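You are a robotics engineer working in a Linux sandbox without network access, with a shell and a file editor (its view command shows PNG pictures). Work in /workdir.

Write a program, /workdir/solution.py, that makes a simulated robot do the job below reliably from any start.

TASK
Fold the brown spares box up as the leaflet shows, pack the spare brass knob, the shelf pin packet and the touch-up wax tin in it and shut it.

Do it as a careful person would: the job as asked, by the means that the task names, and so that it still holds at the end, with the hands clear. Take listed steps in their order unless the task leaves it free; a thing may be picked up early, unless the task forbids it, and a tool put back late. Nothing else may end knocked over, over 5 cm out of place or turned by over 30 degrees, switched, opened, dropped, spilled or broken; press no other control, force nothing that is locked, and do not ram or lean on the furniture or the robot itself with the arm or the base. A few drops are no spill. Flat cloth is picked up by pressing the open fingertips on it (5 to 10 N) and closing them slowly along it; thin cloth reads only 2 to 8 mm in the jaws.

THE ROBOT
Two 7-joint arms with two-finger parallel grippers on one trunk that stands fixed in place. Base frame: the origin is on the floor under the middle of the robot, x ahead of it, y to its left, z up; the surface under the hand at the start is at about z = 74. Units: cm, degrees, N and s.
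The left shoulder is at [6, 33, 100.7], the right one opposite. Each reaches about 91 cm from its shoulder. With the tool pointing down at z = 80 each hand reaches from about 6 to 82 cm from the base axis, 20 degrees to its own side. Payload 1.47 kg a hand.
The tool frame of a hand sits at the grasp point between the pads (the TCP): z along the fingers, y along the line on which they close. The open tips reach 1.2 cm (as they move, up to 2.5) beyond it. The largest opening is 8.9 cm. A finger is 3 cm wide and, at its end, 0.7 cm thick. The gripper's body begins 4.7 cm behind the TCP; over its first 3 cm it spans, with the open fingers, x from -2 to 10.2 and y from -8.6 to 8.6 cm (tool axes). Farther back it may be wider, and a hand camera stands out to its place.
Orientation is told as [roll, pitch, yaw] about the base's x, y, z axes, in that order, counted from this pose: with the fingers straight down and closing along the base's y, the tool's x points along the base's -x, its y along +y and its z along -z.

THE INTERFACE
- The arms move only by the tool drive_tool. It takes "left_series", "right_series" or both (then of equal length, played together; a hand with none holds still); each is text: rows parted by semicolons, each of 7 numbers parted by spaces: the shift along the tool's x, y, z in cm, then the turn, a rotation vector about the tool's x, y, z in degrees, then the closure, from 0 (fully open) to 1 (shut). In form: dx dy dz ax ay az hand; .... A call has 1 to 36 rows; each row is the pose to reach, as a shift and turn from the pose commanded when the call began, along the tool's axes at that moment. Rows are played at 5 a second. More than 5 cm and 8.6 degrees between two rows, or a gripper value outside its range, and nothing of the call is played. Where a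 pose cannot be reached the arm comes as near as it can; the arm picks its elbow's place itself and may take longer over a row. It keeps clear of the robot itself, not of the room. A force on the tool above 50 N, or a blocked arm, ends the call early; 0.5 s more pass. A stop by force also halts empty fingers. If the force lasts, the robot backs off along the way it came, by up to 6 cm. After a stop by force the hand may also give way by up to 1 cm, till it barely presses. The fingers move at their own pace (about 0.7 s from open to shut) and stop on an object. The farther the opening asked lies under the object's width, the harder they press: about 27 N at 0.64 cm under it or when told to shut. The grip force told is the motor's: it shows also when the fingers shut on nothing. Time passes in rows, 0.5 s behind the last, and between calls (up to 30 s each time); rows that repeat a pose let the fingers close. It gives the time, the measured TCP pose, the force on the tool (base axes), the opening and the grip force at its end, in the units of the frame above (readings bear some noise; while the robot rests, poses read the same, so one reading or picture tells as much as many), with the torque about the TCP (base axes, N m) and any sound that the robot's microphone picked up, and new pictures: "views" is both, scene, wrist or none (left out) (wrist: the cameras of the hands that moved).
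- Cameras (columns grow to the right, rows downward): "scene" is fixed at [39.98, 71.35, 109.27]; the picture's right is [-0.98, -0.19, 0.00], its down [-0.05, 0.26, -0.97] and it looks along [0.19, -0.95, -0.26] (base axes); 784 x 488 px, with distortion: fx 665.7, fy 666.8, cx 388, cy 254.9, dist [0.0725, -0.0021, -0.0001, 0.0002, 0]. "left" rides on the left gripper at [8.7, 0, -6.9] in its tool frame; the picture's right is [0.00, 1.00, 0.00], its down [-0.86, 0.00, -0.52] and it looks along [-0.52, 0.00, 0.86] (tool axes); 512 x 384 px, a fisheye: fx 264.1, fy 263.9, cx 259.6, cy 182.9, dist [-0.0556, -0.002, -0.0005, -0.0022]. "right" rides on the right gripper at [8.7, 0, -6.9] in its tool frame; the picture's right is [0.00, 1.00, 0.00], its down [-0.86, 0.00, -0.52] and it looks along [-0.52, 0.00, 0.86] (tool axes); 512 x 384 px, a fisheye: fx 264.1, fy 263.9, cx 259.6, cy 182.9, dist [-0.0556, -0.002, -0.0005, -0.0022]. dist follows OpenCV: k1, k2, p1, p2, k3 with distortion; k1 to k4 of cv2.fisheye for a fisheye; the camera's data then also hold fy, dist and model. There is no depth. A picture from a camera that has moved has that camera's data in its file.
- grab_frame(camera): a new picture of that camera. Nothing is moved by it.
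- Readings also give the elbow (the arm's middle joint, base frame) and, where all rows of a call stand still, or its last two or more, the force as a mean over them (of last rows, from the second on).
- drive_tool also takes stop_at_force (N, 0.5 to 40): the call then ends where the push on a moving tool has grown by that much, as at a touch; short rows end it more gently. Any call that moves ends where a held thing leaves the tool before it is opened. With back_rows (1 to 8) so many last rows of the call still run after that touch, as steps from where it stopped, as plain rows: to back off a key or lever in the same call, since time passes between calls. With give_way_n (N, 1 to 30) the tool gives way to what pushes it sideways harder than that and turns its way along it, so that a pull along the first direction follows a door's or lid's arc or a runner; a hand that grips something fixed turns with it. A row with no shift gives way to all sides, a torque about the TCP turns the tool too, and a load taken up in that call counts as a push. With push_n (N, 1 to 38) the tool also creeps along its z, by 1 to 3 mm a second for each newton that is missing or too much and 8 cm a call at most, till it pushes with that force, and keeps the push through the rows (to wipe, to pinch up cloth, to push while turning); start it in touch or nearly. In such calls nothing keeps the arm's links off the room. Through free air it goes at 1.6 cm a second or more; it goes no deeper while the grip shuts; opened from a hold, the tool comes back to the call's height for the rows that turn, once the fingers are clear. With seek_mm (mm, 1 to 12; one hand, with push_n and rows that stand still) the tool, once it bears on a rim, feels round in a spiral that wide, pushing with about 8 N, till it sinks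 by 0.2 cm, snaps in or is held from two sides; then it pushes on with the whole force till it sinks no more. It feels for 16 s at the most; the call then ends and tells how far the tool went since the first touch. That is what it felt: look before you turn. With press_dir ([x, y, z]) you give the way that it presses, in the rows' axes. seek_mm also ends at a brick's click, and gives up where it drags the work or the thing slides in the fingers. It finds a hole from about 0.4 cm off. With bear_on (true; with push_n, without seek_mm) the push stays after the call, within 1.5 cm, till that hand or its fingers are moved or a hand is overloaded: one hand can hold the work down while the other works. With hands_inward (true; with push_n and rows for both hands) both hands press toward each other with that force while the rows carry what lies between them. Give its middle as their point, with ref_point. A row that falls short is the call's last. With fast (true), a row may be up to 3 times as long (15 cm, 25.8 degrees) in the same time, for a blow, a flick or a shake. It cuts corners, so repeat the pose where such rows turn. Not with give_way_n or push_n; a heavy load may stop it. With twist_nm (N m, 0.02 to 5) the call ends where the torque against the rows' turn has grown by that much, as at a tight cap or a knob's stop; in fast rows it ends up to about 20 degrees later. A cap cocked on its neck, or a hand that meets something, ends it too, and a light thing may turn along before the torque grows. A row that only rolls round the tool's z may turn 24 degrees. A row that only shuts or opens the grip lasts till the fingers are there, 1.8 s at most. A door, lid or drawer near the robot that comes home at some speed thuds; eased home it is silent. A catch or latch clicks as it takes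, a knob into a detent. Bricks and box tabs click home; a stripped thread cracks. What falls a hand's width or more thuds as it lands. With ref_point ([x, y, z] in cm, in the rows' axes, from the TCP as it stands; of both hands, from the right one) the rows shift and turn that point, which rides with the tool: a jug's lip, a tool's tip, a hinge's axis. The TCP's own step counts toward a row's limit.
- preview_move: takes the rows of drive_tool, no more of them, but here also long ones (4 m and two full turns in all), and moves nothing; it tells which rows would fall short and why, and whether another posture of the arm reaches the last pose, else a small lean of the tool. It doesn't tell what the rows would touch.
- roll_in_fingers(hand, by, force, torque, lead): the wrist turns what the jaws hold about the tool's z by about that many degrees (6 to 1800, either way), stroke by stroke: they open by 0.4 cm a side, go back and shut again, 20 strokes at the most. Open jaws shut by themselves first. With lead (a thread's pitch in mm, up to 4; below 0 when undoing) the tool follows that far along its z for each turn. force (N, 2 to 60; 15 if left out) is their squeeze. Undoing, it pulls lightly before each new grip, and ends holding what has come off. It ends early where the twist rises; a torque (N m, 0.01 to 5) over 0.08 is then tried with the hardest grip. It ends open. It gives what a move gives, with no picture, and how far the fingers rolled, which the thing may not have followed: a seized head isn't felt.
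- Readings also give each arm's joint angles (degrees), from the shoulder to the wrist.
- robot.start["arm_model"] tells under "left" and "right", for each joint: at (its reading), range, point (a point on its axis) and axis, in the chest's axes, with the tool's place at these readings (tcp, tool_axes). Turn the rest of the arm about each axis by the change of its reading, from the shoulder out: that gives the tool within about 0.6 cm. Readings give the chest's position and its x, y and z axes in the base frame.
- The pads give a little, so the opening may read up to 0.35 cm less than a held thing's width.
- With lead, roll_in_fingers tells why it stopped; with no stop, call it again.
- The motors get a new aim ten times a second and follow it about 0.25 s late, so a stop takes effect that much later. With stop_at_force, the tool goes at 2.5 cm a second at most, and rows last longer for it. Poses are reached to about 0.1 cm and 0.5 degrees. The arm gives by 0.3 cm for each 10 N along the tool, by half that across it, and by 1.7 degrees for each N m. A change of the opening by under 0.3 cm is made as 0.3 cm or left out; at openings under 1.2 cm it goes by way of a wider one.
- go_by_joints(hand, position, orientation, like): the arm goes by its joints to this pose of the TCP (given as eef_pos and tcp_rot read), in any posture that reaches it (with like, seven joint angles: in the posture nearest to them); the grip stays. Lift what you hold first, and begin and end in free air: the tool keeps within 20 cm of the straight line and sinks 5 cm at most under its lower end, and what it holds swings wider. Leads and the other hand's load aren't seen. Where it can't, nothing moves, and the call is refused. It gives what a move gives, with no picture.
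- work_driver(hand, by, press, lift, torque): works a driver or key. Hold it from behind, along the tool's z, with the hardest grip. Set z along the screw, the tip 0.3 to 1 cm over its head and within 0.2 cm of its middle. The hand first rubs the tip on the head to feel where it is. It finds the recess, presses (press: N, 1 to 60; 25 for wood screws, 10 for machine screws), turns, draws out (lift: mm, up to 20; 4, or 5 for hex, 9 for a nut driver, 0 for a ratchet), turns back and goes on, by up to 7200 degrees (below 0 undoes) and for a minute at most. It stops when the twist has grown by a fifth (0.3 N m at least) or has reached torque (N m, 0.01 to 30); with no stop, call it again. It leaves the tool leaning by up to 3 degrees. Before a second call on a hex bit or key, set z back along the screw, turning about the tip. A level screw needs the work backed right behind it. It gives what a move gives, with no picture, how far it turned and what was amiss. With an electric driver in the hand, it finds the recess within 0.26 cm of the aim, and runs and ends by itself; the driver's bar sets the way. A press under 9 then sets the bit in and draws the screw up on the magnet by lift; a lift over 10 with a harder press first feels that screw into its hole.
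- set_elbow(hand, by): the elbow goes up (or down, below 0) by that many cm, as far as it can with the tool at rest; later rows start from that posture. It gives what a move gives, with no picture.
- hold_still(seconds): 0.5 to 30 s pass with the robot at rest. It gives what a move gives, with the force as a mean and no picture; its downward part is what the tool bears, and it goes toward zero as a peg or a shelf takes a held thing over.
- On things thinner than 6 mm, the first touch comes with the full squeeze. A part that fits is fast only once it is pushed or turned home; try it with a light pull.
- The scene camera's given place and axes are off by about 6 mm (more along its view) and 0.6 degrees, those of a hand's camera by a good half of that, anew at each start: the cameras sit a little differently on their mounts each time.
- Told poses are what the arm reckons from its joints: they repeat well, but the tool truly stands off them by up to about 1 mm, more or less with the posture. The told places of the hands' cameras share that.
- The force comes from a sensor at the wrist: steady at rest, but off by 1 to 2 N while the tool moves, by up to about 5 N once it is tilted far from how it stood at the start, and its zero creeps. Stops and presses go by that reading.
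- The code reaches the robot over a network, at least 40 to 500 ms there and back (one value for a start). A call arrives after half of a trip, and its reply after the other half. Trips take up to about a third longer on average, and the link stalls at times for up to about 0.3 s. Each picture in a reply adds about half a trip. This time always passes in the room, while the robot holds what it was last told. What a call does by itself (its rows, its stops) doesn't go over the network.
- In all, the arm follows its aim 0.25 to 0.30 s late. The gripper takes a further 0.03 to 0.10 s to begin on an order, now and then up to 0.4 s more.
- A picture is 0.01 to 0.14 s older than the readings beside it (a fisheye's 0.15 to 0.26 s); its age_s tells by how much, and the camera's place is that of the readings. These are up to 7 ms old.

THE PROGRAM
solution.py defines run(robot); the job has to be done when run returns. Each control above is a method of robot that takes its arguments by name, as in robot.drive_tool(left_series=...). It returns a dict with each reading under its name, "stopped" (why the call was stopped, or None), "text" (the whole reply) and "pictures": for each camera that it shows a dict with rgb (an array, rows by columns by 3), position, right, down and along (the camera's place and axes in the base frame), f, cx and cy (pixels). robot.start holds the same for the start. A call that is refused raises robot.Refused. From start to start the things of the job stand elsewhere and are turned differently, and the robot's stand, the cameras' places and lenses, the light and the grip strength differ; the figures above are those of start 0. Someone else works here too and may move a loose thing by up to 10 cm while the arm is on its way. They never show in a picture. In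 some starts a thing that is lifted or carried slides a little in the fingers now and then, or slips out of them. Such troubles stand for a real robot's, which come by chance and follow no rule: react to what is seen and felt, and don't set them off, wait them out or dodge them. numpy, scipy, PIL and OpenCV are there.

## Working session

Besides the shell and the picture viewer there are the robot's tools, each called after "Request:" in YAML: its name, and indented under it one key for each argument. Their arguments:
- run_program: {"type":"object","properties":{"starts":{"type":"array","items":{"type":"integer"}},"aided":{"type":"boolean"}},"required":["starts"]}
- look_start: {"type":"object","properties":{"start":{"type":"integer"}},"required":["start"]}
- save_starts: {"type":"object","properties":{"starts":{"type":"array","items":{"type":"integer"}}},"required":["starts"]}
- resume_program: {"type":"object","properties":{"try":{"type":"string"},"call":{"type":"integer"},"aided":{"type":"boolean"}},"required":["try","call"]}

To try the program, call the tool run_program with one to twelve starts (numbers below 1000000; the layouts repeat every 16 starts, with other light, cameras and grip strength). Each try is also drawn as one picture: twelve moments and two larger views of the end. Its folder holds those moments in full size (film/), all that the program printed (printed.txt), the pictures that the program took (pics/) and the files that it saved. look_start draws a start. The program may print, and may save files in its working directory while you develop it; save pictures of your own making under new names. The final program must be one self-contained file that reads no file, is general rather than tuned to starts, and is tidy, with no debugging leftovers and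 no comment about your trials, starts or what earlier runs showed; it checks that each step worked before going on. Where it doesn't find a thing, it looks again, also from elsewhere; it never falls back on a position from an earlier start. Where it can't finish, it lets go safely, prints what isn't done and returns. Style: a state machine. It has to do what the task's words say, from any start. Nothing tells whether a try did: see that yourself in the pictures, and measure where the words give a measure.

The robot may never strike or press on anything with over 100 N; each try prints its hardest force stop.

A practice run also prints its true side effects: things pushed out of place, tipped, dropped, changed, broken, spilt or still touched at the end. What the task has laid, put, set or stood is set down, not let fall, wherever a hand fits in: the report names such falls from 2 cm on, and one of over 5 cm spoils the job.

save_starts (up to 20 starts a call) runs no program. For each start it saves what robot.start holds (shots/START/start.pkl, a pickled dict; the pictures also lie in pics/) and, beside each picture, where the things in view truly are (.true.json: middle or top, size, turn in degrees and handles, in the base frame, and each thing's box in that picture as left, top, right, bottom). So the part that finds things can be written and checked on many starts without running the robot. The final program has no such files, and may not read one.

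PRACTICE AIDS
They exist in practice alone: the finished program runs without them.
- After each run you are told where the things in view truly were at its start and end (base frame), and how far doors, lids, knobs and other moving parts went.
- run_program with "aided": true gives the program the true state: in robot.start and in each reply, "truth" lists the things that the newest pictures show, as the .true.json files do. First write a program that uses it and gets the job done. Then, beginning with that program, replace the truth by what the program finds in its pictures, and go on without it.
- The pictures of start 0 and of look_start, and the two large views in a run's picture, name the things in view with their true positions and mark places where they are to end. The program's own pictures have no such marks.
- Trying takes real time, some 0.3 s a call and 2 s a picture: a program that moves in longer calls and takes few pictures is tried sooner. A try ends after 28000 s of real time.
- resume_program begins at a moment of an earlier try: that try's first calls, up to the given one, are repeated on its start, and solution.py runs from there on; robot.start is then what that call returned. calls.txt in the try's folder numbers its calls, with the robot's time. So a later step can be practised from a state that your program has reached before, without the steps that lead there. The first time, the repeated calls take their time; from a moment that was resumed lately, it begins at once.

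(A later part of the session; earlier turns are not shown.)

```bash
cd /workdir && cat src/4a_fit.py src/4b_eyes.py
```

```text
# ---------------------------------------------------------------- pictures and the box's edges

def disc(size):
    return cv2.getStructuringElement(cv2.MORPH_ELLIPSE, (size, size))


def without_specks(mask, size):
    return cv2.morphologyEx(mask.astype(np.uint8), cv2.MORPH_OPEN, disc(size))


def sample(image, pixels):
    """An image's values at pixels that come as an array of rows by columns by 2."""
    return cv2.remap(image, pixels.astype(np.float32), None, cv2.INTER_LINEAR, borderValue=0)


class Picture:
    """A picture of a hand's fisheye camera. `mount` corrects the camera's told place and axes."""

    def __init__(self, hand, data, mount):
        self.hand, self.mount, self.rgb = hand, mount, data['rgb']
        self.told = np.array(data['position']), np.array([data['right'], data['down'], data['along']])
        self.focal, self.centre = np.array([data['f'], data['fy']]), np.array([data['cx'], data['cy']])
        self.lens = [*data['dist'][::-1], 1]
        red, green, blue = np.log(cv2.GaussianBlur(self.rgb.astype(np.float32), (0, 0), 0.8) + 12).transpose(2, 0, 1)
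        self.tone = np.dstack([(red + green + blue) / 3, 1.5 * (red - green), 1.5 * (green - blue)])
        tint = np.dstack([red - green, green - blue])
        self.tint = tint - np.median(tint[red - blue > 0.3], axis=0)       # against the table and the card
        warmth = self.tint.sum(axis=2)
        dark = without_specks(self.rgb.max(axis=2) < np.where(warmth < -0.2, 62, 36), 7)
        self.lit = 1 - cv2.dilate(dark, disc(7)).astype(np.float32)
        self.usable = 1 - cv2.dilate(dark | without_specks(warmth < -0.3, 7), disc(9)).astype(np.float32)

    def camera(self, mount=None):
        mount = self.mount if mount is None else mount
        position, axes = self.told
        return position + mount[:3] @ axes, Rotation.from_rotvec(mount[3:], degrees=True).as_matrix() @ axes

    def project(self, points, mount=None):
        position, axes = self.camera(mount)
        ray = (points - position) @ axes.T
        off = np.linalg.norm(ray[..., :2], axis=-1, keepdims=True) + 1e-9
        angle = np.arctan2(off, ray[..., 2:])
        radius = np.where(angle < 1.15, angle * np.polyval(self.lens, angle ** 2), 3)
        return self.centre + self.focal * radius * ray[..., :2] / off

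    def from_above(self, image, corner, size, cell, height):
        """The image as seen straight from above on a level; rows run along y, columns along x."""
        x, y = np.meshgrid(*(corner[k] + cell * np.arange(size) for k in (0, 1)))
        return sample(image, self.project(np.dstack([x, y, np.full_like(x, TABLE_Z + height)])))


class Edges:
    """Points along those edges of the folded blank that a picture can show."""

    def __init__(self, picture, box, fold, names=PANELS, spacing=0.5):
        placed, eye = place_panels(box, fold), picture.camera()[0]
        parts = [(name, *part) for name in names for part in self.lines(name, fold[name])]
        owners, points, along = [], [np.zeros((0, 3))], [np.zeros((0, 3))]
        for name, a, b, normals in parts:
            R, shift = placed[name]
            count = max(1, int(np.linalg.norm(b - a) / spacing))
            row = a + (b - a) * (np.arange(count)[:, None] + 0.5) / count
            row = row[(((eye - shift) @ R - row) @ np.array(normals).T).max(axis=1) > 0]
            owners += [name] * len(row)
            points.append(row)
            along.append(np.tile(unit(b - a), (len(row), 1)))
        self.owners, self.flat, self.along = np.array(owners), np.vstack(points), np.vstack(along)
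        self.keep(~self.hidden(placed, eye))

    @staticmethod
    def lines(name, angle):
        """Ends of a panel's edges on the flat blank, with the normals of the faces that meet there."""
        panel = PANELS[name]
        corners = np.pad(panel.outline, ((0, 0), (0, 1)))
        for k in panel.cut:
            a, b = corners[k], corners[(k + 1) % len(corners)]
            rim = np.cross(unit(b - a), Z)
            rim *= np.sign(rim @ (a - corners.mean(axis=0)))
            for face in (Z, -Z):
                yield a + CARD / 2 * face, b + CARD / 2 * face, (face, rim)
        if angle > 12:
            between = cos(angle / 2) * Z + sin(angle / 2) * panel.outward
            for offset in (CARD / 2 / cos(angle / 2) * between, -CARD / 2 * between):
                parent_face = cos(angle) * Z + sin(angle) * panel.outward
                faces = (between,) if offset[2] > 0 else (-Z, -parent_face)
                yield corners[0] + offset, corners[1] + offset, faces

    def keep(self, chosen):
        self.owners, self.flat, self.along = self.owners[chosen], self.flat[chosen], self.along[chosen]

    def points(self, placed, step=0.0):
        points = self.flat + step * self.along
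        for name in set(self.owners):
            mine, (R, shift) = self.owners == name, placed[name]
            points[mine] = points[mine] @ R.T + shift
        return points

    def hidden(self, placed, eye):
        points = self.points(placed)
        hidden = np.zeros(len(points), bool)
        for name, (R, shift) in placed.items():
            start, sight = (points - shift) @ R, (eye - points) @ R
            sight /= np.linalg.norm(sight, axis=1, keepdims=True)
            corners = PANELS[name].outline
            sides = np.roll(corners, -1, axis=0) - corners
            for level in (CARD / 2, -CARD / 2):
                way = (level - start[:, 2]) / (sight[:, 2] + 1e-9)
                hit = (start + way[:, None] * sight)[:, None, :2] - corners
                side = sides[:, 0] * hit[..., 1] - sides[:, 1] * hit[..., 0]
                hidden |= (way > 0.12) & ((side > 0).all(axis=1) | (side < 0).all(axis=1)) & (self.owners != name)
        return hidden

    def profiles(self, picture, placed, offsets):
        """Keeps the points that fall on usable parts of the picture. Tells their pixels, the edges'
        normals there, and the picture's slope across each edge at these offsets from it."""
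        pixels = picture.project(self.points(placed))
        along = picture.project(self.points(placed, 0.1)) - pixels
        length = np.linalg.norm(along, axis=1)
        chosen = (sample(picture.usable, pixels[:, None])[:, 0] > 0.99) & (length > 0.15) if len(pixels) else []
        self.keep(chosen)
        if not len(self.flat):
            return None
        pixels, along = pixels[chosen], along[chosen] / length[chosen, None]
        normals = along[:, ::-1] * [-1, 1]
        across = pixels[:, None] + offsets[:, None] * normals[:, None]
        slope = sum(side * sample(picture.tone, across + step * along[:, None] + side * normals[:, None])
                    for side in (-1, 1) for step in (-3, -1.5, 0, 1.5, 3)) / 10
        return pixels, normals, np.linalg.norm(slope, axis=2)


def clearness(slope):
    return 1 - 1 / (1 + (np.maximum(slope, 0) / 0.015) ** 2)


def edge_support(pictures, box, fold, names=PANELS):
    """For each stretch of picture that these panels' edges cross, how clear an edge is there.
    The slope beside the edge is taken off, so that soft shadows do not count."""
    found, placed = [np.zeros(0)], place_panels(box, fold)
    offsets = np.array([-1.5, -0.75, 0, 0.75, 1.5, -6, -4, 4, 6])
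    for picture in pictures:
        seen = Edges(picture, box, fold, names, 0.3).profiles(picture, placed, offsets)
        if seen:
            pixels, _, slope = seen
            distinct = np.unique(pixels // 5 @ [1, 1000], return_index=True)[1]
            found.append(clearness(slope[distinct, :5].max(axis=1) - slope[distinct, 5:].min(axis=1)))
    return np.concatenate(found)


def refine(pictures, box, fold, spread, blurs=(3.0, 1.5), mounts=None):
    """Fits the box's place, the panels' angles (`spread` tells how far each may be off) and, if
    asked, the cameras' mounts, by drawing the model's edges toward those in the pictures."""
    names, hands = list(spread), list(mounts or ())
    first = np.concatenate([[box.x, box.y, box.yaw], [fold[name] for name in names], np.zeros(6 * len(hands))])
    doubt = np.concatenate([[3, 3, 10], list(spread.values()), np.tile([0.3] * 3 + [0.4] * 3, len(hands))])
    offsets = np.arange(-10, 10.1, 0.5)

    def unpack(v):
        return Frame(*v[:3]), Counter({**fold, **dict(zip(names, v[3:]))}), dict(zip(hands, v[3 + len(names):].reshape(-1, 6)))

    values = first.copy()
    for blur in blurs:
        nudged = [unpack(values + 0.02 * step) for step in np.eye(len(values))]
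        nudged = [(place_panels(b, f), m) for b, f, m in nudged]
        box, now, corrected = unpack(values)
        gains, peaks = [], []
        for picture in pictures:
            picture.mount = corrected.get(picture.hand, picture.mount)
            edges = Edges(picture, box, now)
            seen = edges.profiles(picture, place_panels(box, now), offsets)
            if seen:
                pixels, normals, slope = seen
                gains.append(np.column_stack([((picture.project(edges.points(placed), m.get(picture.hand)) - pixels)
                                               * normals).sum(axis=1) / 0.02 for placed, m in nudged]))
                top = (slope >= np.roll(slope, 1, axis=1)) & (slope > np.roll(slope, -1, axis=1))
                peaks.append(top * clearness(slope) * slope / (slope.max(axis=1, keepdims=True) + 1e-6))
        if not gains:
            break
        gain, peak, change = np.vstack(gains), np.vstack(peaks), np.zeros(len(values))
        for width in np.geomspace(blur, blur / 2, 8):
            pull = peak * np.exp(-0.5 * ((offsets - (gain @ change)[:, None]) / width) ** 2)
            total = pull.sum(axis=1)
            weight = total / (total + 0.15) / 3 ** 2
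            change = np.linalg.solve((gain.T * weight) @ gain + np.diag(doubt ** -2.0),
                                     gain.T @ (weight * (pull @ offsets) / (total + 1e-9)) + (first - values) / doubt ** 2)
        values += change
    box, now, corrected = unpack(values)
    if mounts:
        mounts.update(corrected)
    return box, now


def search(pictures, box, fold, reach, turns, cell=0.25):
    """The places, within `reach` of the box and turned from it by one of `turns`, at which the
    model's level edges run along the most edges in the pictures; the best comes first."""
    window, margin = 2 * int(reach / cell) + 1, int(34 / cell)
    corner = box.origin[:2] - cell * (window // 2 + margin)
    scores = np.zeros((len(turns), window, window), np.float32)
    for picture in pictures:
        edges, placed, fields = Edges(picture, box, fold, spacing=0.8), place_panels(box, fold), {}
        points = edges.points(placed)
        for point, along in zip(points - box.origin, edges.points(placed, 1) - points):
            if abs(along[2]) > 0.3:
                continue
            level = round(point[2] / 0.3) * 0.3 if point[2] < 6 else round(point[2])
            if level not in fields:
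                tone, usable = (picture.from_above(image, corner, window + 2 * margin, cell, level)
                                for image in (picture.tone, picture.usable))
                slope = cv2.Sobel(tone, -1, 1, 0, scale=1 / 8) + 1j * cv2.Sobel(tone, -1, 0, 1, scale=1 / 8)
                field = (slope ** 2).sum(axis=2) / ((np.abs(slope) ** 2).sum(axis=2) + 0.02 ** 2)
                field *= cv2.erode(usable, disc(3))
                fields[level] = [cv2.GaussianBlur(part.copy(), (0, 0), 1) for part in (field.real, field.imag)]
            for score, angle in zip(scores, turns):
                spin = np.exp(1j * np.radians(angle))
                spot, normal = complex(*point[:2]) * spin / cell, (1j * complex(*along[:2]) * spin) ** 2
                row, column = margin + round(spot.imag), margin + round(spot.real)
                for field, part in zip(fields[level], (normal.real, normal.imag)):
                    score += float(part) * field[row:row + window, column:column + window]
    tops = np.argwhere(scores == maximum_filter(scores, 5))
    tops = tops[np.argsort(-scores[tuple(tops.T)])[:3]]
    return [Frame(box.x + cell * (column - window // 2), box.y + cell * (row - window // 2), box.yaw + turns[k])
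            for k, row, column in tops]


def borne_by(name):
    """A panel and all panels that hang on it."""
    return [name] + [other for child, panel in PANELS.items() if panel.parent == name for other in borne_by(child)]


def best_angles(pictures, box, fold, choices):
    """Out of these choices for some panels, the angles at which their edges are seen most clearly."""
    names = {borne for name in choices for borne in borne_by(name)}

    def score(angles):
        trial = Counter({**fold, **angles})
        return (edge_support(pictures, box, trial, names) - 0.5).sum() - 0.03 * sum(abs(angles[n] - fold[n]) for n in angles)

    return Counter({**fold, **max((dict(zip(choices, angles)) for angles in product(*choices.values())), key=score)})


def seek_angles(pictures, box, fold, panels, jointly=False):
    """Seeks these panels' angles anew, anywhere between flat and a little past the given ones."""
    most = {name: int(fold[name]) + 25 for name in panels}
    if jointly:
        fold = best_angles(pictures, box, fold, {name: range(0, most[name], 5) for name in panels[:2]})
    for name in panels:
        fold = best_angles(pictures, box, fold, {name: range(0, most[name], 2)})
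    return fold


def fit(pictures, box, fold, panels):
    """Fits the box, and the angles of `panels`, from about where they are."""
    spread = {name: 3.0 if name in panels else 2.0 for name in PANELS if fold[name] > 0 or name in panels}
    box, fitted = refine(pictures, box, fold, spread, (5.0, 3.5, 2.0))
    for name in panels:
        fitted = best_angles(pictures, box, fitted, {name: fitted[name] + np.arange(-9, 10, 1.5)})
    box, fitted = refine(pictures, box, fitted, spread, (2.0, 1.2))
    support = edge_support(pictures, box, fitted)
    return Fit(box, Counter({**fold, **{name: fitted[name] for name in panels}}),
               (support.sum() + 5) / (len(support) + 10), (support - 0.55).sum())


class Eyes:
    """Finds the box, the spares and what stands about them with the hands' cameras."""

    CORNER = np.array([15.0, -60.0])        # of the part of the room that is searched

    def __init__(self, robot):
        self.robot = robot
        self.mounts = {hand: np.zeros(6) for hand in HANDS}
        self.table_edge = self.CORNER[0]
        self.obstacles = np.zeros((0, 3))
        self.dish = None
        self.spares = {}

    def view(self, hand):
        return Picture(hand, self.robot.grab_frame(camera=hand)['pictures'][hand], self.mounts[hand])

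    def find_box(self, pictures, box, guesses, panels=(), reach=11, turns=24, least=0.58):
        """The box's place and its panels' angles. The first guess at the angles is the likeliest;
        the box is sought where it was, and then wherever it fits best."""
        def fits(place, jointly=False):
            sought = [seek_angles(pictures, place, guesses[0], panels, jointly)] if panels else []
            first, *others = (fit(pictures, place, fold, panels) for fold in guesses + sought)
            return [first._replace(score=first.score + 3)] + others

        found = fits(box)
        if max(trial.agreement for trial in found) < 0.8:
            places = search(pictures, box, guesses[0], reach, np.arange(-turns, turns + 1, 2))
            for place in places + [box] * (len(panels) > 1):
                found += fits(place, jointly=len(panels) > 1)
                if max(trial.agreement for trial in found) > 0.77:
                    break
        best = max(found, key=lambda trial: trial.score)
        if best.agreement < least:
            raise Setback('the box was not found in the pictures')
        return best.box, best.fold

    def calibrate(self, pictures, box):
        """Corrects the cameras' mounts from pictures that show the flat blank from several sides."""
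        mounts = dict(self.mounts)
        box, flat = refine(pictures, box, Counter(), {}, (6, 3, 1.5, 1.2), mounts)
        if edge_support(pictures, box, flat).mean() < 0.68:
            raise Setback('the pictures of the blank do not agree')
        self.mounts = mounts
        return box

    def map_table(self, pictures, box):
        """Finds the table's near edge, and the grey and white things on it: the dish and the leaflet."""
        cell, size = 0.5, 220
        steps, seen, foreign = [], 0, 0
        for picture in pictures:
            tone, tint, lit = (picture.from_above(image, self.CORNER, size, cell, 0.4)
                               for image in (picture.tone, picture.tint, picture.lit))
            shade = np.ma.array(tone[..., 0] + 2 * tint[..., 1], mask=lit < 0.99)[40:190]
            steps.append(shade[:, 4:] - shade[:, :-4])
            seen, foreign = seen + (lit > 0.99), foreign + (lit > 0.99) * (tint[..., 1] < -0.14)
        steps, xs = np.ma.vstack(steps), self.CORNER[0] + cell * np.arange(size)
        step = np.ma.median(steps, axis=0).filled(0) * (steps.count(axis=0) > 30) * (xs[2:-2] < box.x)
        self.table_edge = xs[2:-2][step.argmax()] if step.max() > 0.15 else xs[2:-2][step != 0].min()
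        rows, columns = np.nonzero(without_specks((foreign > 0) & (foreign == seen) & (xs > self.table_edge + 1), 4))
        self.obstacles = np.column_stack([xs[columns], self.CORNER[1] + cell * rows, np.full(len(rows), TABLE_Z)])

    def find_spares(self, picture):
        """Notes where the spares and their dish lie; tells which of the spares this picture shows."""
        cell, size, (eye, axes) = 0.125, 640, picture.camera()
        corner = eye[:2] + (eye[2] - TABLE_Z) * axes[2, :2] - cell * size / 2
        layers = np.dstack([picture.tint, picture.tone[..., 0], picture.lit])
        redness, yellowness, shade, lit = picture.from_above(layers, corner, size, cell, 1.6).transpose(2, 0, 1)
        brightness = np.exp(shade - np.median(shade[lit > 0.5]))

        def outlines(mask):
            mask = without_specks(cv2.morphologyEx((mask & (shade > 3.2)).astype(np.uint8), cv2.MORPH_CLOSE, disc(5)), 5)
            for contour in cv2.findContours(mask, cv2.RETR_EXTERNAL, cv2.CHAIN_APPROX_SIMPLE)[0]:
                hull = (corner + cell * cv2.convexHull(contour)[:, 0]).astype(np.float32)
                x, y = hull.mean(axis=0)
                if 0 < x - self.table_edge < 58 and abs(y) < 48:
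                    yield hull

        for hull in outlines((redness + yellowness < -0.22) & (lit > 0.5)):
            middle, sides, yaw = oriented_box(hull)
            if np.abs(sides - DISH).max() < 1.5:
                self.dish = Frame(*middle, yaw)
        likeness = {'gold': yellowness / 0.5,
                    'green': np.minimum(-redness - 0.15, yellowness + 0.36) / 0.25,
                    'blue': -(redness / 2 + yellowness + 0.35) * brightness / 0.3}
        found = {}
        for name, spare in SPARES.items():
            best = 1.4
            for hull in (hull for least in (0.45, 0.6, 0.8, 1.1) for hull in outlines(likeness[spare.colour] > least)):
                sweep = (hull.mean(axis=0) - eye[:2]) / (eye[2] - TABLE_Z - 1)
                middle, sides, yaw = oriented_box(hull, sweep)
                misfit = np.abs(sides - [spare.length, spare.width]).max()
                if misfit < best:
                    best, found[name] = misfit, Frame(*middle, yaw)
        self.spares.update(found)
        return found


def oriented_box(hull, sweep=(0, 0)):
    """Middle, length and width, and yaw of the rectangle round an outline, less the `sweep`
    by which a slanted view draws out a thing that has height."""
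    middle, sides, yaw = cv2.minAreaRect(hull)
    sides = sides - np.abs(turn(Z, -yaw)[:2, :2] @ sweep)
    return (middle, sides, yaw) if sides[0] >= sides[1] else (middle, sides[::-1], yaw + 90)
```

```bash
cd /workdir && cat mk.py dev/hooks.py dev/res.py dev/x.py dev/dry.py; cat /tmp/e1.py; ls runs | tail -30
```

```text
import sys,re
src=''.join(open('/workdir/src/'+f).read() for f in ('1_head.py','2_arms.py','3_box.py','4a_fit.py','4b_eyes.py','5_job.py'))
if sys.argv[1:]==['final']:
    src=re.sub(r'(?m)^ *self\.log\(.*\n','',src)
else:
    src+=open('/workdir/dev/hooks.py').read()
    for f in sys.argv[1:]: src+='\n'+open('/workdir/dev/'+f).read()
compile(src,'solution.py','exec')
open('/workdir/solution.py','w').write(src); print(len(src.splitlines()),'lines')


# ---- development hooks: logging only
import json, time, traceback
np.set_printoptions(precision=2, suppress=True, linewidth=200)
LOG=open('log.txt','w')
TN={'right side':'near side','left side':'far side','right front ear':'near front ear','left front ear':'far front ear','right back ear':'near back ear','left back ear':'far back ear','right lid wing':'near wing','left lid wing':'far wing'}
AB=lambda n:''.join(w[0] for w in n.split()).upper() if n!='far wing' else 'FWg'
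class Truth:
    def __init__(s): s.T={}; s.fold={}; s.box=None; s.tilt=0
    def take(s,r):
        new={t['name']:t for t in r.get('truth',[]) or []}; s.T.update(new)
        for n,t in new.items():
            if 'now' in t: k=n.replace('brown spares box ',''); s.fold[TN.get(k,k)]=t['now']
        if 'brown spares box' in new:
            b=new['brown spares box']; c=np.array(b['centre'][:2]); yaw=b['yaw']%360
            ref={'right side':(8.15,0),'left side':(-8.15,0),'front wall':(0,-7.17),'back wall':(0,7.16)}
            P=[((0,0),c)]+[(v,np.array(new['brown spares box '+k]['pivot'][:2])) for k,v in ref.items() if 'brown spares box '+k in new]
            a=np.array([p[0] for p in P],float); w=np.array([p[1] for p in P])
            if len(P)>=3:
                a0,w0=a-a.mean(0),w-w.mean(0); y=np.degrees(np.arctan2((a0[:,0]*w0[:,1]-a0[:,1]*w0[:,0]).sum(),(a0*w0).sum()))%360
                yaw=float(np.clip(y,yaw-0.5,yaw+0.5)); c=w.mean(0)-turn(Z,yaw)[:2,:2]@a.mean(0)
            s.box=Frame(c[0],c[1],yaw); s.tilt=b['tilt']
    def text(s,job):
        if not s.box: return ''
        e=[*job.box.from_base(s.box.origin)[:2],wrap(s.box.yaw-job.box.yaw)] if job.box else [0,0,0]
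        return '| '+' '.join('%s=%d'%(AB(k),round(s.fold[k])) for k in PANELS if abs(s.fold.get(k,0))>=1.5)+' off=(%.1f %.1f %.1f)'%tuple(e)+(' tilt %s'%s.tilt)*bool(s.tilt)
TR=Truth()
def _fmt(v):
    if isinstance(v,Frame): return '[%.1f %.1f %.0f]'%(v.x,v.y,v.yaw)
    if isinstance(v,dict): return '{'+', '.join('%s:%s'%(k.split()[-1],_fmt(x)) for k,x in v.items())+'}'
    if isinstance(v,(np.ndarray,tuple)): return '('+' '.join(map(_fmt,v))+')'
    return '%.2f'%v if isinstance(v,(float,np.floating)) else str(v)
def _out(*a): print(*map(_fmt,a),file=LOG,flush=True)
def _log(self,*a,truth=0):
    r=self.robot
    if a[0]=='==':
        _out('   q',*[x for h in HANDS for x in (h[0],r.lo[h].round().astype(int),r.hi[h].round().astype(int))]) if r.n else None
        for h in HANDS: r.lo[h][:]=999; r.hi[h][:]=-999
        STATE[0]=a[1]; return _out(*a,'call',r.n,'t',r.clock,time.strftime('%H:%M:%S'))
    if a[0]=='see':
        return _out('  see',r.n,self.box,'q%.2f'%LAST['q'],'n%d'%LAST['n'],' '.join('%s%s=%d'%(AB(n),'*'*(n in a[1]),self.fold[n]) for n in PANELS if n in a[1] or abs(self.fold[n]-TR.fold.get(n,self.fold[n]))>5),TR.text(self))
    if a[0]=='FAILED': print('FAILED',*a[1:],'call',r.n); truth=1
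    if a[0] in('found','pick') and a[1] in TR.T: a=(*a,'| true',np.array(TR.T[a[1]]['centre']),TR.T[a[1]]['yaw'])
    t=''
    if truth and TR.box: r.grab_frame(camera='scene'); t=TR.text(self)
    _out(*a,t)
Job.log=_log
STATE=['']; LAST={'q':0,'n':0}; SEES=[]
_fit,_find=fit,Eyes.find_box
def fit(*a,**k):
    r=_fit(*a,**k); LAST['n']+=1; LAST['q']=max(LAST['q'],r[2]); return r
def _find_box(self,pictures,box,guesses,panels=(),*k):
    LAST.update(q=0,n=0); fold=guesses[0]
    SEES.append(dict(call=self.robot.n,state=STATE[0],hands=[p.hand for p in pictures],prior=[box.x,box.y,box.yaw],prior_fold={n:float(v) for n,v in fold.items()},panels=list(panels),guesses=[{n:float(v) for n,v in g.items()} for g in guesses],calls=[p.call for p in pictures],mounts={h:list(map(float,m)) for h,m in self.mounts.items()},box=TR.box and [TR.box.x,TR.box.y,TR.box.yaw],fold=dict(TR.fold)))
    json.dump(SEES,open('see.json','w'))
    try: return _find(self,pictures,box,guesses,panels,*k)
    except Setback: _out('  NOT SEEN',self.robot.n,LAST['q']); raise
Eyes.find_box=_find_box
_view=Eyes.view
def _v(self,hand):
    p=_view(self,hand); p.call=self.robot.n; return p
Eyes.view=_v
class Spy:
    def __init__(s,r): s._r=r; s.n=0; s.clock=0; s.start=r.start; s.Refused=r.Refused; s.lo={h:np.full(7,999.) for h in HANDS}; s.hi={h:np.full(7,-999.) for h in HANDS}; TR.take(r.start)
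    def __getattr__(s,k):
        f=getattr(s._r,k)
        def g(**kw):
            r=f(**kw); s.n+=1; TR.take(r)
            ex=[l for l in r['text'].split('\n') if l.strip() and not l.startswith(('left_','right_','chest','clock','taken','left joints','right joints'))]
            if ex and k!="grab_frame": _out("   >>",s.n,k,[e[:130] for e in ex])
            for h in HANDS:
                if h+'_joint angles' in r: q=np.array(r[h+'_joint angles']); s.lo[h]=np.minimum(s.lo[h],q); s.hi[h]=np.maximum(s.hi[h],q)
            s.clock=r.get('clock',s.clock)
            return r
        return g
def run(robot):
    job=Job(Spy(robot))
    try: job.run()
    except Exception: traceback.print_exc(file=LOG); LOG.flush(); raise
    job.log('end',job.robot.n,job.robot.clock,truth=1)
def resumed(robot,grip=None,mounts=None):
    j=Job(Spy(robot))
    for c in ('scene','left','right'): j.robot.grab_frame(camera=c)
    j.box=j.work_place=TR.box; j.fold=Counter(TR.fold); j.grip=grip; j.calibrated=True
    if mounts: j.eyes.mounts={h:np.array(m) for h,m in zip(HANDS,mounts)}
    return j
def ex(j,label):
    j.robot.grab_frame(camera='scene'); f=TR.fold; a=j.arms
    _out(label,'F',j.force('left'),'R',j.force('right'),'tip',j.tip('left'),'gap %.2f %.0fN'%(a.measured('left').gap,a.reply['left_gripper_force']),'clk',a.clicks,' '.join('%s=%.1f'%(AB(k),f.get(k,0)) for k in ROLL+SIDES+EARS[::2]))
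def run(robot):
    try: experiment(robot)
    except Exception: traceback.print_exc(file=LOG); LOG.flush()
def experiment(robot):
    j=resumed(robot,('right',6.9)); a=j.arms
    a.aim['left']=a.aim['left']._replace(p=a.aim['left'].p-a.force('left')/22)
    a.aim['right']=a.aim['right']._replace(p=a.aim['right'].p-a.force('right')/22)
    j.work('left',[j.astride(1.9,1.4)]+[j.astride(1.9,0.55)]*4,turn_step=3); ex(j,'pinch')
    R=attitude(90,-18)
    at=lambda z,gap:j.box.pose([0,6.9,z],R,gap)
    j.work('right',at(6,7.9),step=0.6); a.settle('right'); j.work('right',[at(6,2)]*3); j.work('right',at(2.8,2),step=0.8); ex(j,'between')
    for g in (3.8,4.2,4.6,5.0):
        j.work('right',[at(2.8,g)]*3); ex(j,'open %s -> %.2f %.0fN'%(g,a.measured('right').gap,a.reply['right_gripper_force']))
    j.work('right',[at(2.8,2)]*3); ex(j,'shut')
    j.work('left',j.astride(1.1,0.55),step=0.2); ex(j,'stroke')
    j.work('left',[j.astride(1.3,3)]*2); a.rise('left',WALL_TOP+1.5); ex(j,'let go')
    j.move('left', [j.box.pose([0, -6.75, WALL_TOP + z], attitude(180)) for z in (1.5, 1.5, 1.5, 0.5)])
    for f in (8,16,26):
        j.push('left',-Z,f,rows=8); ex(j,'press %d'%f)
exec(open('/workdir/dev/vis.py').read())
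STATE=['']
def spheres(p,R,gap):
    L=[(0,s*(gap/2+0.4),z,r) for s in(-1,1) for z,r in((0,1.4),(-2.5,1.7))]+[(0,s*(gap/2*0.6+3.6),-5.5,2.1) for s in(-1,1)]+[(0,s*2,-9,4.2) for s in (-1,1)]+[(0,0,z,4.8) for z in(-13,-17,-21,-25)]+[(8.7,0,-7.5,2.4),(6,0,-11,2),(9.5,0,-10.5,2)]
    L=np.array(L,float); return p+L[:,:3]@R.T,L[:,3]
class Fake:
    Refused=RuntimeError
    def __init__(s,st,T):
        s.st=st; s.P={'left':Pose(np.array([43,17,100.]),TOOL_DOWN,OPEN),'right':Pose(np.array([43,-17,100.]),TOOL_DOWN,OPEN)}; s.stat={}; s.held=None
        s.things={n:Frame(*T[n]['centre'][:2],T[n]['yaw']) for n in SPARES}; s.start=s.rep(); s.calls=0; s.rows=0; s.trace=[]
    def rep(s,text=''):
        r={'stopped':None,'text':text}
        for h,(p,R,g) in s.P.items():
            f=np.zeros(3)
            if STATE[0]=="slide_blank" and p[2]<77: f=JOB[0].box.axes@Y*(-7 if h=="left" else 7)
            if STATE[0]=="start_sides" and p[2]<81 and abs(JOB[0].box.from_base(p)[0])<14.6: f=JOB[0].box.axes@X*(26 if h=='left' else -26)
            if STATE[0]=="start_sides": p=p+max(0,74.22-(p+R[:,2]*tip_length(g))[2])*Z
            if STATE[0]=='pack' and h=='left':
                if g<0.6 and not s.held and p[2]<80: s.held=min(s.things,key=lambda n:np.linalg.norm(s.things[n].origin-p))
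                if g>0.6: s.held=None
                if s.held: g=SPARES[s.held].width; s.things[s.held]=Frame(*(p+R[:,2]*tip_length(g))[:2],s.things[s.held].yaw)
            if STATE[0]=='seat_tabs' and h=='left': g=max(g,0.96)
            r.update({h+'_eef_pos':p,h+'_tcp_rot':Rotation.from_matrix(R@TOOL_DOWN).as_euler('xyz',degrees=True),h+'_finger_gap':g,h+'_ft_force':f,h+'_gripper_force':20})
        return r
    def check(s):
        st=s.stat.setdefault(STATE[0],dict(clear=99,lo=[99,99],hi=[0,0],low=99,far=0,rows=0)); st['rows']+=1
        (a,ra),(b,rb)=[spheres(*s.P[h]) for h in HANDS]
        D=(np.linalg.norm(a[:,None]-b[None],axis=-1)-ra[:,None]-rb[None]); d=D.min()
        if d<st['clear']: st['clear']=d; st['at']=s.calls; i,k=np.unravel_index(D.argmin(),D.shape); st['pair']=(int(i),int(k),JOB[0].box.from_base(a[i]).round().tolist(),JOB[0].box.from_base(b[k]).round().tolist()) if JOB[0].box else None
        st['low']=min(st['low'],(a[4:,2]-ra[4:]).min()-74,(b[4:,2]-rb[4:]).min()-74)
        for i,h in enumerate(HANDS):
            w=wrist_reach(h,*s.P[h][:2]); st['lo'][i]=min(st['lo'][i],w); st['hi'][i]=max(st['hi'][i],w)
        s.trace.append((STATE[0],dict(s.P),JOB[0].box))
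    def drive_tool(s,left_series=None,right_series=None,**kw):
        s.calls+=1; P0=dict(s.P); S={h:np.array([r.split() for r in t.split(';')],float) for h,t in(('left',left_series),('right',right_series)) if t}
        for i in range(len(next(iter(S.values())))):
            s.rows+=1
            for h,rows in S.items():
                r=rows[i]; p=P0[h].p+P0[h].R@r[:3]; R=P0[h].R@Rotation.from_rotvec(r[3:6],degrees=True).as_matrix()
                assert np.linalg.norm(p-s.P[h].p)<5 and angle_between(R,s.P[h].R)<8.6,(STATE,h,angle_between(R,s.P[h].R))
                s.P[h]=Pose(p,R,np.interp(r[6],[0,.25,.5,.75,.9,1],[OPEN,6.69,4.4,2.21,.8,0]))
            s.check()
        return s.rep('click, click' if STATE[0]=='lock_front' else '')
    def go_by_joints(s,**k): return s.rep()
    def hold_still(s,**k): return s.rep()
    def grab_frame(s,camera): return s.st
Real=Eyes
class Eyes(Real):
    def view(s,h): return Real.view(s,h) if STATE[0]=='survey' else None
    def find_box(s,pics,box,guesses,panels=(),*k):
        if STATE[0]=='survey': b=s.robot.T['brown spares box']; box=Frame(*b['centre'][:2],b['yaw']%360)
        return box,guesses[0]
    def calibrate(s,v,b): return b
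    def find_spares(s,p):
        if p: Real.find_spares(s,p)
        s.spares.update(s.robot.things); return dict(s.robot.things)
exec(open('/workdir/src/5_job.py').read())
def _log(self,*a,**k):
    if a[0]=='==': STATE[0]=a[1]
    if a[0]=='FAILED': print('   ',*a)
    if a[0]=='pick': self.robot.picks.append('%s h%.0f n%d r%.1f'%(a[1].split()[-1],a[3][0],a[3][1],a[3][3]))
Job.log=_log
JOB=[None]
def dry(k,verbose=True):
    STATE[0]=''; st,T=shot(k); T.update({n:t for n,t in EXTRA.get(k,{}).items() if n not in T})
    r=Fake(st,T); r.T=T; r.picks=[]; j=JOB[0]=Job(r); j.run()
    if verbose:
        for k,v in r.stat.items(): print('%-16s rows %d clear %.1f (call %d) low %.1f reach L %.0f-%.0f R %.0f-%.0f'%(k,v['rows'],v['clear'],v['at'],v['low'],v['lo'][0],v['hi'][0],v['lo'][1],v['hi'][1]),v['pair'] if v['clear']<5 else '')
        print(r.calls,'calls',r.rows,'rows')
    return r,j
EXTRA={}
if __name__=='__main__':
    for k in map(int,sys.argv[1:]):
        try: r,j=dry(k,len(sys.argv)==2)
        except KeyError as e: print(k,'missing',e); continue
        S=r.stat; w=j.work_place
        print(k,'edge',j.eyes.table_edge,'work (%.0f %.0f %.0f)'%(w.x,w.y,w.yaw),' '.join('%s%s:%s=%.0f'%(f,'LR'[i],n,S[n][f][i]) for f in('lo','hi') for i in(0,1) for n in S if not 22<S[n][f][i]<62.5),r.picks)
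import re
def sub(path, pairs):
    s=open(path).read()
    for a,b in pairs:
        assert s.count(a)==1,(s.count(a),a)
        s=s.replace(a,b)
    open(path,'w').write(s)
043_start5
043_start6
043_start9
044_start16
044_start17
044_start18
044_start20
044_start22
044_start23
044_start25
044_start26
044_start27
044_start28
044_start29
044_start30
045_start16
045_start18
045_start29
045_start32
045_start33
045_start34
045_start35
045_start36
045_start37
045_start40
045_start45
045_start47
046_start32
047_start32
048_start32
```

```bash
cd /workdir && cat runs/048_start32/log.txt; echo; sed -n 1,90p runs/045_start34/log.txt | cut -c1-220
```

```text
   >> 4 drive_tool ['stopped in row 3 (left hand): the held thing left the tool; the commanded pose is now the measured one']
pinch F (0.72 -2.23 -0.10) R (0.42 0.49 4.10) tip (0.02 -6.88 1.82) gap 0.96 9N clk 0 FW=90.0 WT=69.9 IW=110.1 NS=91.8 FS=91.8 NFE=0.0 FFE=0.0
between F (0.19 -0.21 -0.20) R (0.00 0.10 2.40) tip (0.01 -6.88 1.81) gap 0.93 10N clk 0 FW=90.0 WT=70.3 IW=109.8 NS=91.8 FS=91.8 NFE=0.0 FFE=0.0
open 3.8 -> 3.77 0N F (1.50 -0.15 -0.20) R (-0.59 0.42 5.40) tip (0.04 -6.84 1.82) gap 0.96 10N clk 0 FW=90.0 WT=70.3 IW=109.8 NS=91.8 FS=91.8 NFE=0.0 FFE=0.0
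open 4.2 -> 4.29 0N F (-0.23 -0.89 -0.20) R (0.04 1.00 5.80) tip (-0.02 -6.88 1.83) gap 0.96 9N clk 0 FW=90.0 WT=70.3 IW=109.8 NS=91.8 FS=91.6 NFE=0.0 FFE=0.0
open 4.6 -> 4.67 0N F (0.30 0.09 -0.10) R (0.03 0.90 5.70) tip (0.01 -6.83 1.82) gap 0.96 9N clk 0 FW=90.0 WT=70.3 IW=109.7 NS=91.8 FS=91.5 NFE=0.0 FFE=0.0
open 5.0 -> 5.16 0N F (-0.11 -0.30 -0.10) R (-0.21 -0.19 7.40) tip (-0.01 -6.87 1.83) gap 0.96 10N clk 0 FW=90.0 WT=70.5 IW=109.6 NS=90.9 FS=90.4 NFE=0.0 FFE=0.0
shut F (0.50 -0.02 0.00) R (-0.89 0.23 -0.20) tip (0.01 -6.82 1.86) gap 0.96 10N clk 0 FW=89.9 WT=71.3 IW=108.8 NS=91.5 FS=90.7 NFE=0.0 FFE=0.0
stroke F (3.10 -2.91 8.20) R (-0.70 0.13 0.20) tip (-0.06 -6.78 1.57) gap 0.96 10N clk 0 FW=89.8 WT=73.7 IW=106.5 NS=90.7 FS=90.7 NFE=0.0 FFE=0.0
let go F (0.00 0.00 0.00) R (0.01 0.20 0.00) tip (-0.00 -6.86 6.58) gap 2.96 0N clk 0 FW=89.7 WT=74.5 IW=104.3 NS=90.4 FS=90.6 NFE=0.0 FFE=0.0
   >> 27 drive_tool ['heard: click, click']
press 8 F (2.56 -1.09 7.90) R (0.10 0.10 -0.20) tip (-0.04 -6.54 5.20) gap 0.00 17N clk 2 FW=89.9 WT=80.7 IW=98.4 NS=89.2 FS=88.8 NFE=0.0 FFE=0.0
press 16 F (4.53 -2.16 15.20) R (0.11 0.30 -0.20) tip (-0.08 -6.47 5.15) gap 0.00 17N clk 2 FW=90.6 WT=82.2 IW=96.9 NS=89.2 FS=88.9 NFE=0.0 FFE=0.0
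press 26 F (7.51 -5.37 25.90) R (-0.49 0.22 -0.10) tip (-0.16 -6.37 5.09) gap 0.00 17N clk 2 FW=90.6 WT=89.3 IW=89.9 NS=89.2 FS=89.2 NFE=0.0 FFE=0.0

== survey call 0 t 0 20:12:22
plan 38.50 [50.5 -6.0 185] [65.4 27.5 17] {knob:[58.8 25.4 180], packet:[66.4 27.8 114], tin:[73.9 29.9 45]} 
   q l (44 -32 -44 128 -22 73 -154) (72 -23 -22 129 -9 77 -142) r (37 -24 -22 122 -9 65 -157) (44 -7 -13 130 -2 73 -151)
== slide_blank call 6 t 5.80 20:12:45
  see 9 [63.9 -9.2 149] q0.69 n4  |  off=(0.2 0.4 0.2)
slide -0.10 (10.36 -14.41 0.15) (3.95 30.58 0.10) (0.04 -2.78 0.10) (-0.43 2.66 0.00) 
slide -0.28 (10.43 -14.42 0.11) (3.91 30.52 0.09) (0.28 -4.73 0.80) (-0.79 5.59 0.70) 
slide -0.36 (10.44 -14.42 0.11) (3.91 30.52 0.09) (0.74 -5.50 0.40) (-0.78 5.95 1.20) 
slide -0.36 (10.28 -14.46 0.08) (3.94 30.51 0.09) (0.14 -6.50 2.40) (-0.93 5.82 -0.40) 
slide -0.39 (10.36 -14.36 0.01) (3.90 30.56 0.06) (0.26 -6.81 1.60) (-0.76 6.03 -0.20) 
slide -0.41 (10.29 -14.33 -0.01) (3.81 30.61 0.13) (-0.11 -7.22 1.70) (-1.10 7.22 -0.30) 
slide -0.41 (10.49 -14.33 0.01) (3.85 30.59 0.10) (0.60 -7.38 1.90) (-0.87 6.77 -0.20) 
slide -0.40 (10.41 -14.31 0.01) (3.78 30.59 0.16) (-0.22 -7.21 1.90) (-1.00 7.11 -0.50) 
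  see 23 [50.0 -6.0 186] q0.73 n4  |  off=(0.3 -0.1 0.3)
   q l (38 -11 -32 89 -7 27 -109) (70 44 -19 141 20 59 -43) r (8 -9 -20 129 -4 25 -108) (19 16 -13 147 9 55 -59)
== calibrate call 23 t 39.30 20:16:15
mounts (0.28 0.12 -0.67 0.18 -0.31 -0.06) (-0.09 0.14 0.57 0.23 -0.25 -0.05) 
   q l (49 -18 -35 88 8 37 -120) (72 33 -14 149 35 60 33) r (1 -4 -17 99 -3 43 -157) (22 22 10 129 28 61 8)
== start_sides call 37 t 68.80 20:17:31
  see 40 [49.7 -5.8 187] q0.91 n1  |  off=(0.0 0.1 0.0)
level 0.15 0.21 
steer 0 (3.50 -0.20 0.50) (-3.71 0.12 -0.10) (14.46 0.04 0.16) (-14.38 0.15 0.27) 
steer 0 (11.63 0.48 1.80) (-12.36 0.20 -0.30) (14.54 0.13 0.09) (-14.32 0.23 0.42) 
steer 0 (17.76 0.39 2.00) (-18.46 0.50 0.20) (14.55 0.11 -0.05) (-14.26 0.25 0.57) 
steer 0 (23.91 -0.42 1.90) (-23.76 0.80 0.30) (14.65 -0.02 -0.06) (-14.13 0.25 0.46) 
steer 4 (25.09 -0.65 -0.60) (-25.16 0.86 0.00) (14.67 -0.10 0.27) (-14.11 0.11 0.60) 
steer 8 (26.43 -0.40 -0.30) (-26.51 0.51 -0.50) (14.71 0.05 0.75) (-14.12 0.02 0.90) 
steer 13 (27.32 -0.50 -0.10) (-27.80 0.66 -0.40) (14.70 0.04 1.18) (-14.11 0.07 1.26) 
steer 18 (24.89 -0.63 -0.10) (-25.30 0.58 -0.60) (14.66 -0.03 1.73) (-14.13 0.00 1.60) 
steer 24 (23.83 -0.21 -0.10) (-23.97 0.73 -0.40) (14.64 -0.03 2.11) (-14.14 -0.11 2.17) 
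steer 31 (20.30 -0.31 -0.40) (-21.07 0.60 -0.20) (14.66 0.03 2.74) (-14.12 -0.11 2.59) 
steer 39 (-0.26 0.33 0.20) (-0.10 0.01 0.00) (12.90 -0.12 3.67) (-12.98 -0.58 2.74) 
  see 58 [52.2 -5.8 185] q0.87 n6 NS*=10 FS*=9 | NS=3 FS=8 off=(-0.0 0.1 -0.3)
   q l (-9 -15 -13 137 26 2 -176) (66 25 48 143 58 46 -131) r (-38 20 23 83 -13 36 -175) (1 54 47 110 12 57 -141)
== fold_sides call 58 t 100.00 20:19:53
  see 66 [52.3 -5.6 185] q0.88 n1 NS=10 | NS=3 FS=8 off=(0.0 0.2 0.1)
side (2.48 -2.72 7.50) (4.52 -2.99 0.77) 
  see 75 [53.4 -5.8 181] q0.86 n4 NS*=0 | NS=3 FS=8 off=(-0.0 0.0 -0.2)
FAILED fold_sides the near side stands at 1 degrees | NS=3 FS=8 off=(-0.0 0.0 -0.2)
  see 84 [53.1 -5.8 181] q0.84 n1  | NS=3 FS=8 off=(0.0 0.1 0.1)
   q l (-16 -15 27 115 3 12 -131) (10 36 36 143 36 47 -56) r (-47 12 42 120 7 27 -158) (-31 33 56 126 21 56 -109)
== fold_sides call 84 t 161.40 20:23:15
  see 92 [53.2 -5.7 181] q0.89 n1  | NS=3 FS=8 off=(0.0 0.1 -0.1)
side (3.58 -2.24 9.70) (4.51 -2.94 0.77) 
  see 101 [54.4 -6.0 177] q0.88 n4 NS*=0 | NS=3 FS=8 off=(-0.0 0.1 -0.1)
FAILED fold_sides the near side stands at 1 degrees | NS=3 FS=8 off=(-0.0 0.1 -0.1)
  see 110 [54.1 -5.9 176] q0.84 n1  | NS=3 FS=8 off=(0.0 0.1 -0.2)
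   q l (-16 9 26 110 3 14 -89) (8 38 36 129 21 50 -62) r (-54 9 45 124 6 24 -155) (-33 33 61 128 23 54 -106)
== fold_sides call 110 t 218.60 20:26:31
  see 118 [54.2 -5.9 176] q0.89 n1  | NS=3 FS=8 off=(0.1 0.1 0.1)
side (4.19 -1.11 9.60) (4.42 -2.87 0.77) 
  see 127 [55.3 -6.2 172] q0.88 n4 NS*=1 | NS=3 FS=8 off=(-0.0 0.0 0.0)
FAILED fold_sides the near side stands at 2 degrees | NS=3 FS=8 off=(-0.0 0.0 0.0)
  see 136 [55.1 -6.1 172] q0.84 n1  | NS=3 FS=8 off=(0.0 0.1 0.0)
   q l (-15 15 27 106 3 18 -90) (8 41 36 126 16 54 -68) r (-62 6 46 126 3 21 -150) (-34 33 67 130 26 52 -105)
== fold_sides call 136 t 269.60 20:29:19
  see 144 [55.1 -6.0 172] q0.90 n1  | NS=3 FS=8 off=(-0.0 0.1 0.0)
side (2.76 -0.92 9.50) (4.46 -2.96 0.81) 
  see 153 [56.1 -6.5 167] q0.80 n2 NS*=52 | NS=3 FS=8 off=(-0.2 -0.0 0.2)
FAILED fold_sides the near side stands at 53 degrees | NS=3 FS=8 off=(-0.2 -0.0 0.2)
  see 162 [56.0 -6.5 168] q0.81 n1 NS=52 | NS=3 FS=8 off=(0.0 0.1 -0.1)
   q l (-14 21 27 98 2 22 -92) (7 43 36 123 11 57 -72) r (-87 -1 48 127 -1 18 -145) (-37 33 80 133 34 52 -106)
== fold_sides call 162 t 321.20 20:31:25
  see 170 [56.0 -6.5 168] q0.81 n1 NS=52 | NS=3 FS=8 off=(-0.0 0.0 -0.0)
side (4.14 -1.13 9.60) (4.43 -2.99 0.81) 
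  see 179 [57.2 -6.9 163] q0.89 n4 NS*=0 | NS=3 FS=8 off=(-0.0 0.1 -0.2)
FAILED fold_sides the near side stands at 0 degrees | NS=3 FS=8 off=(-0.0 0.1 -0.2)
  see 188 [56.9 -6.9 163] q0.85 n1  | NS=3 FS=8 off=(0.0 0.1 -0.1)
end 188 372.90 | NS=3 FS=8 off=(0.0 0.1 -0.1)
```

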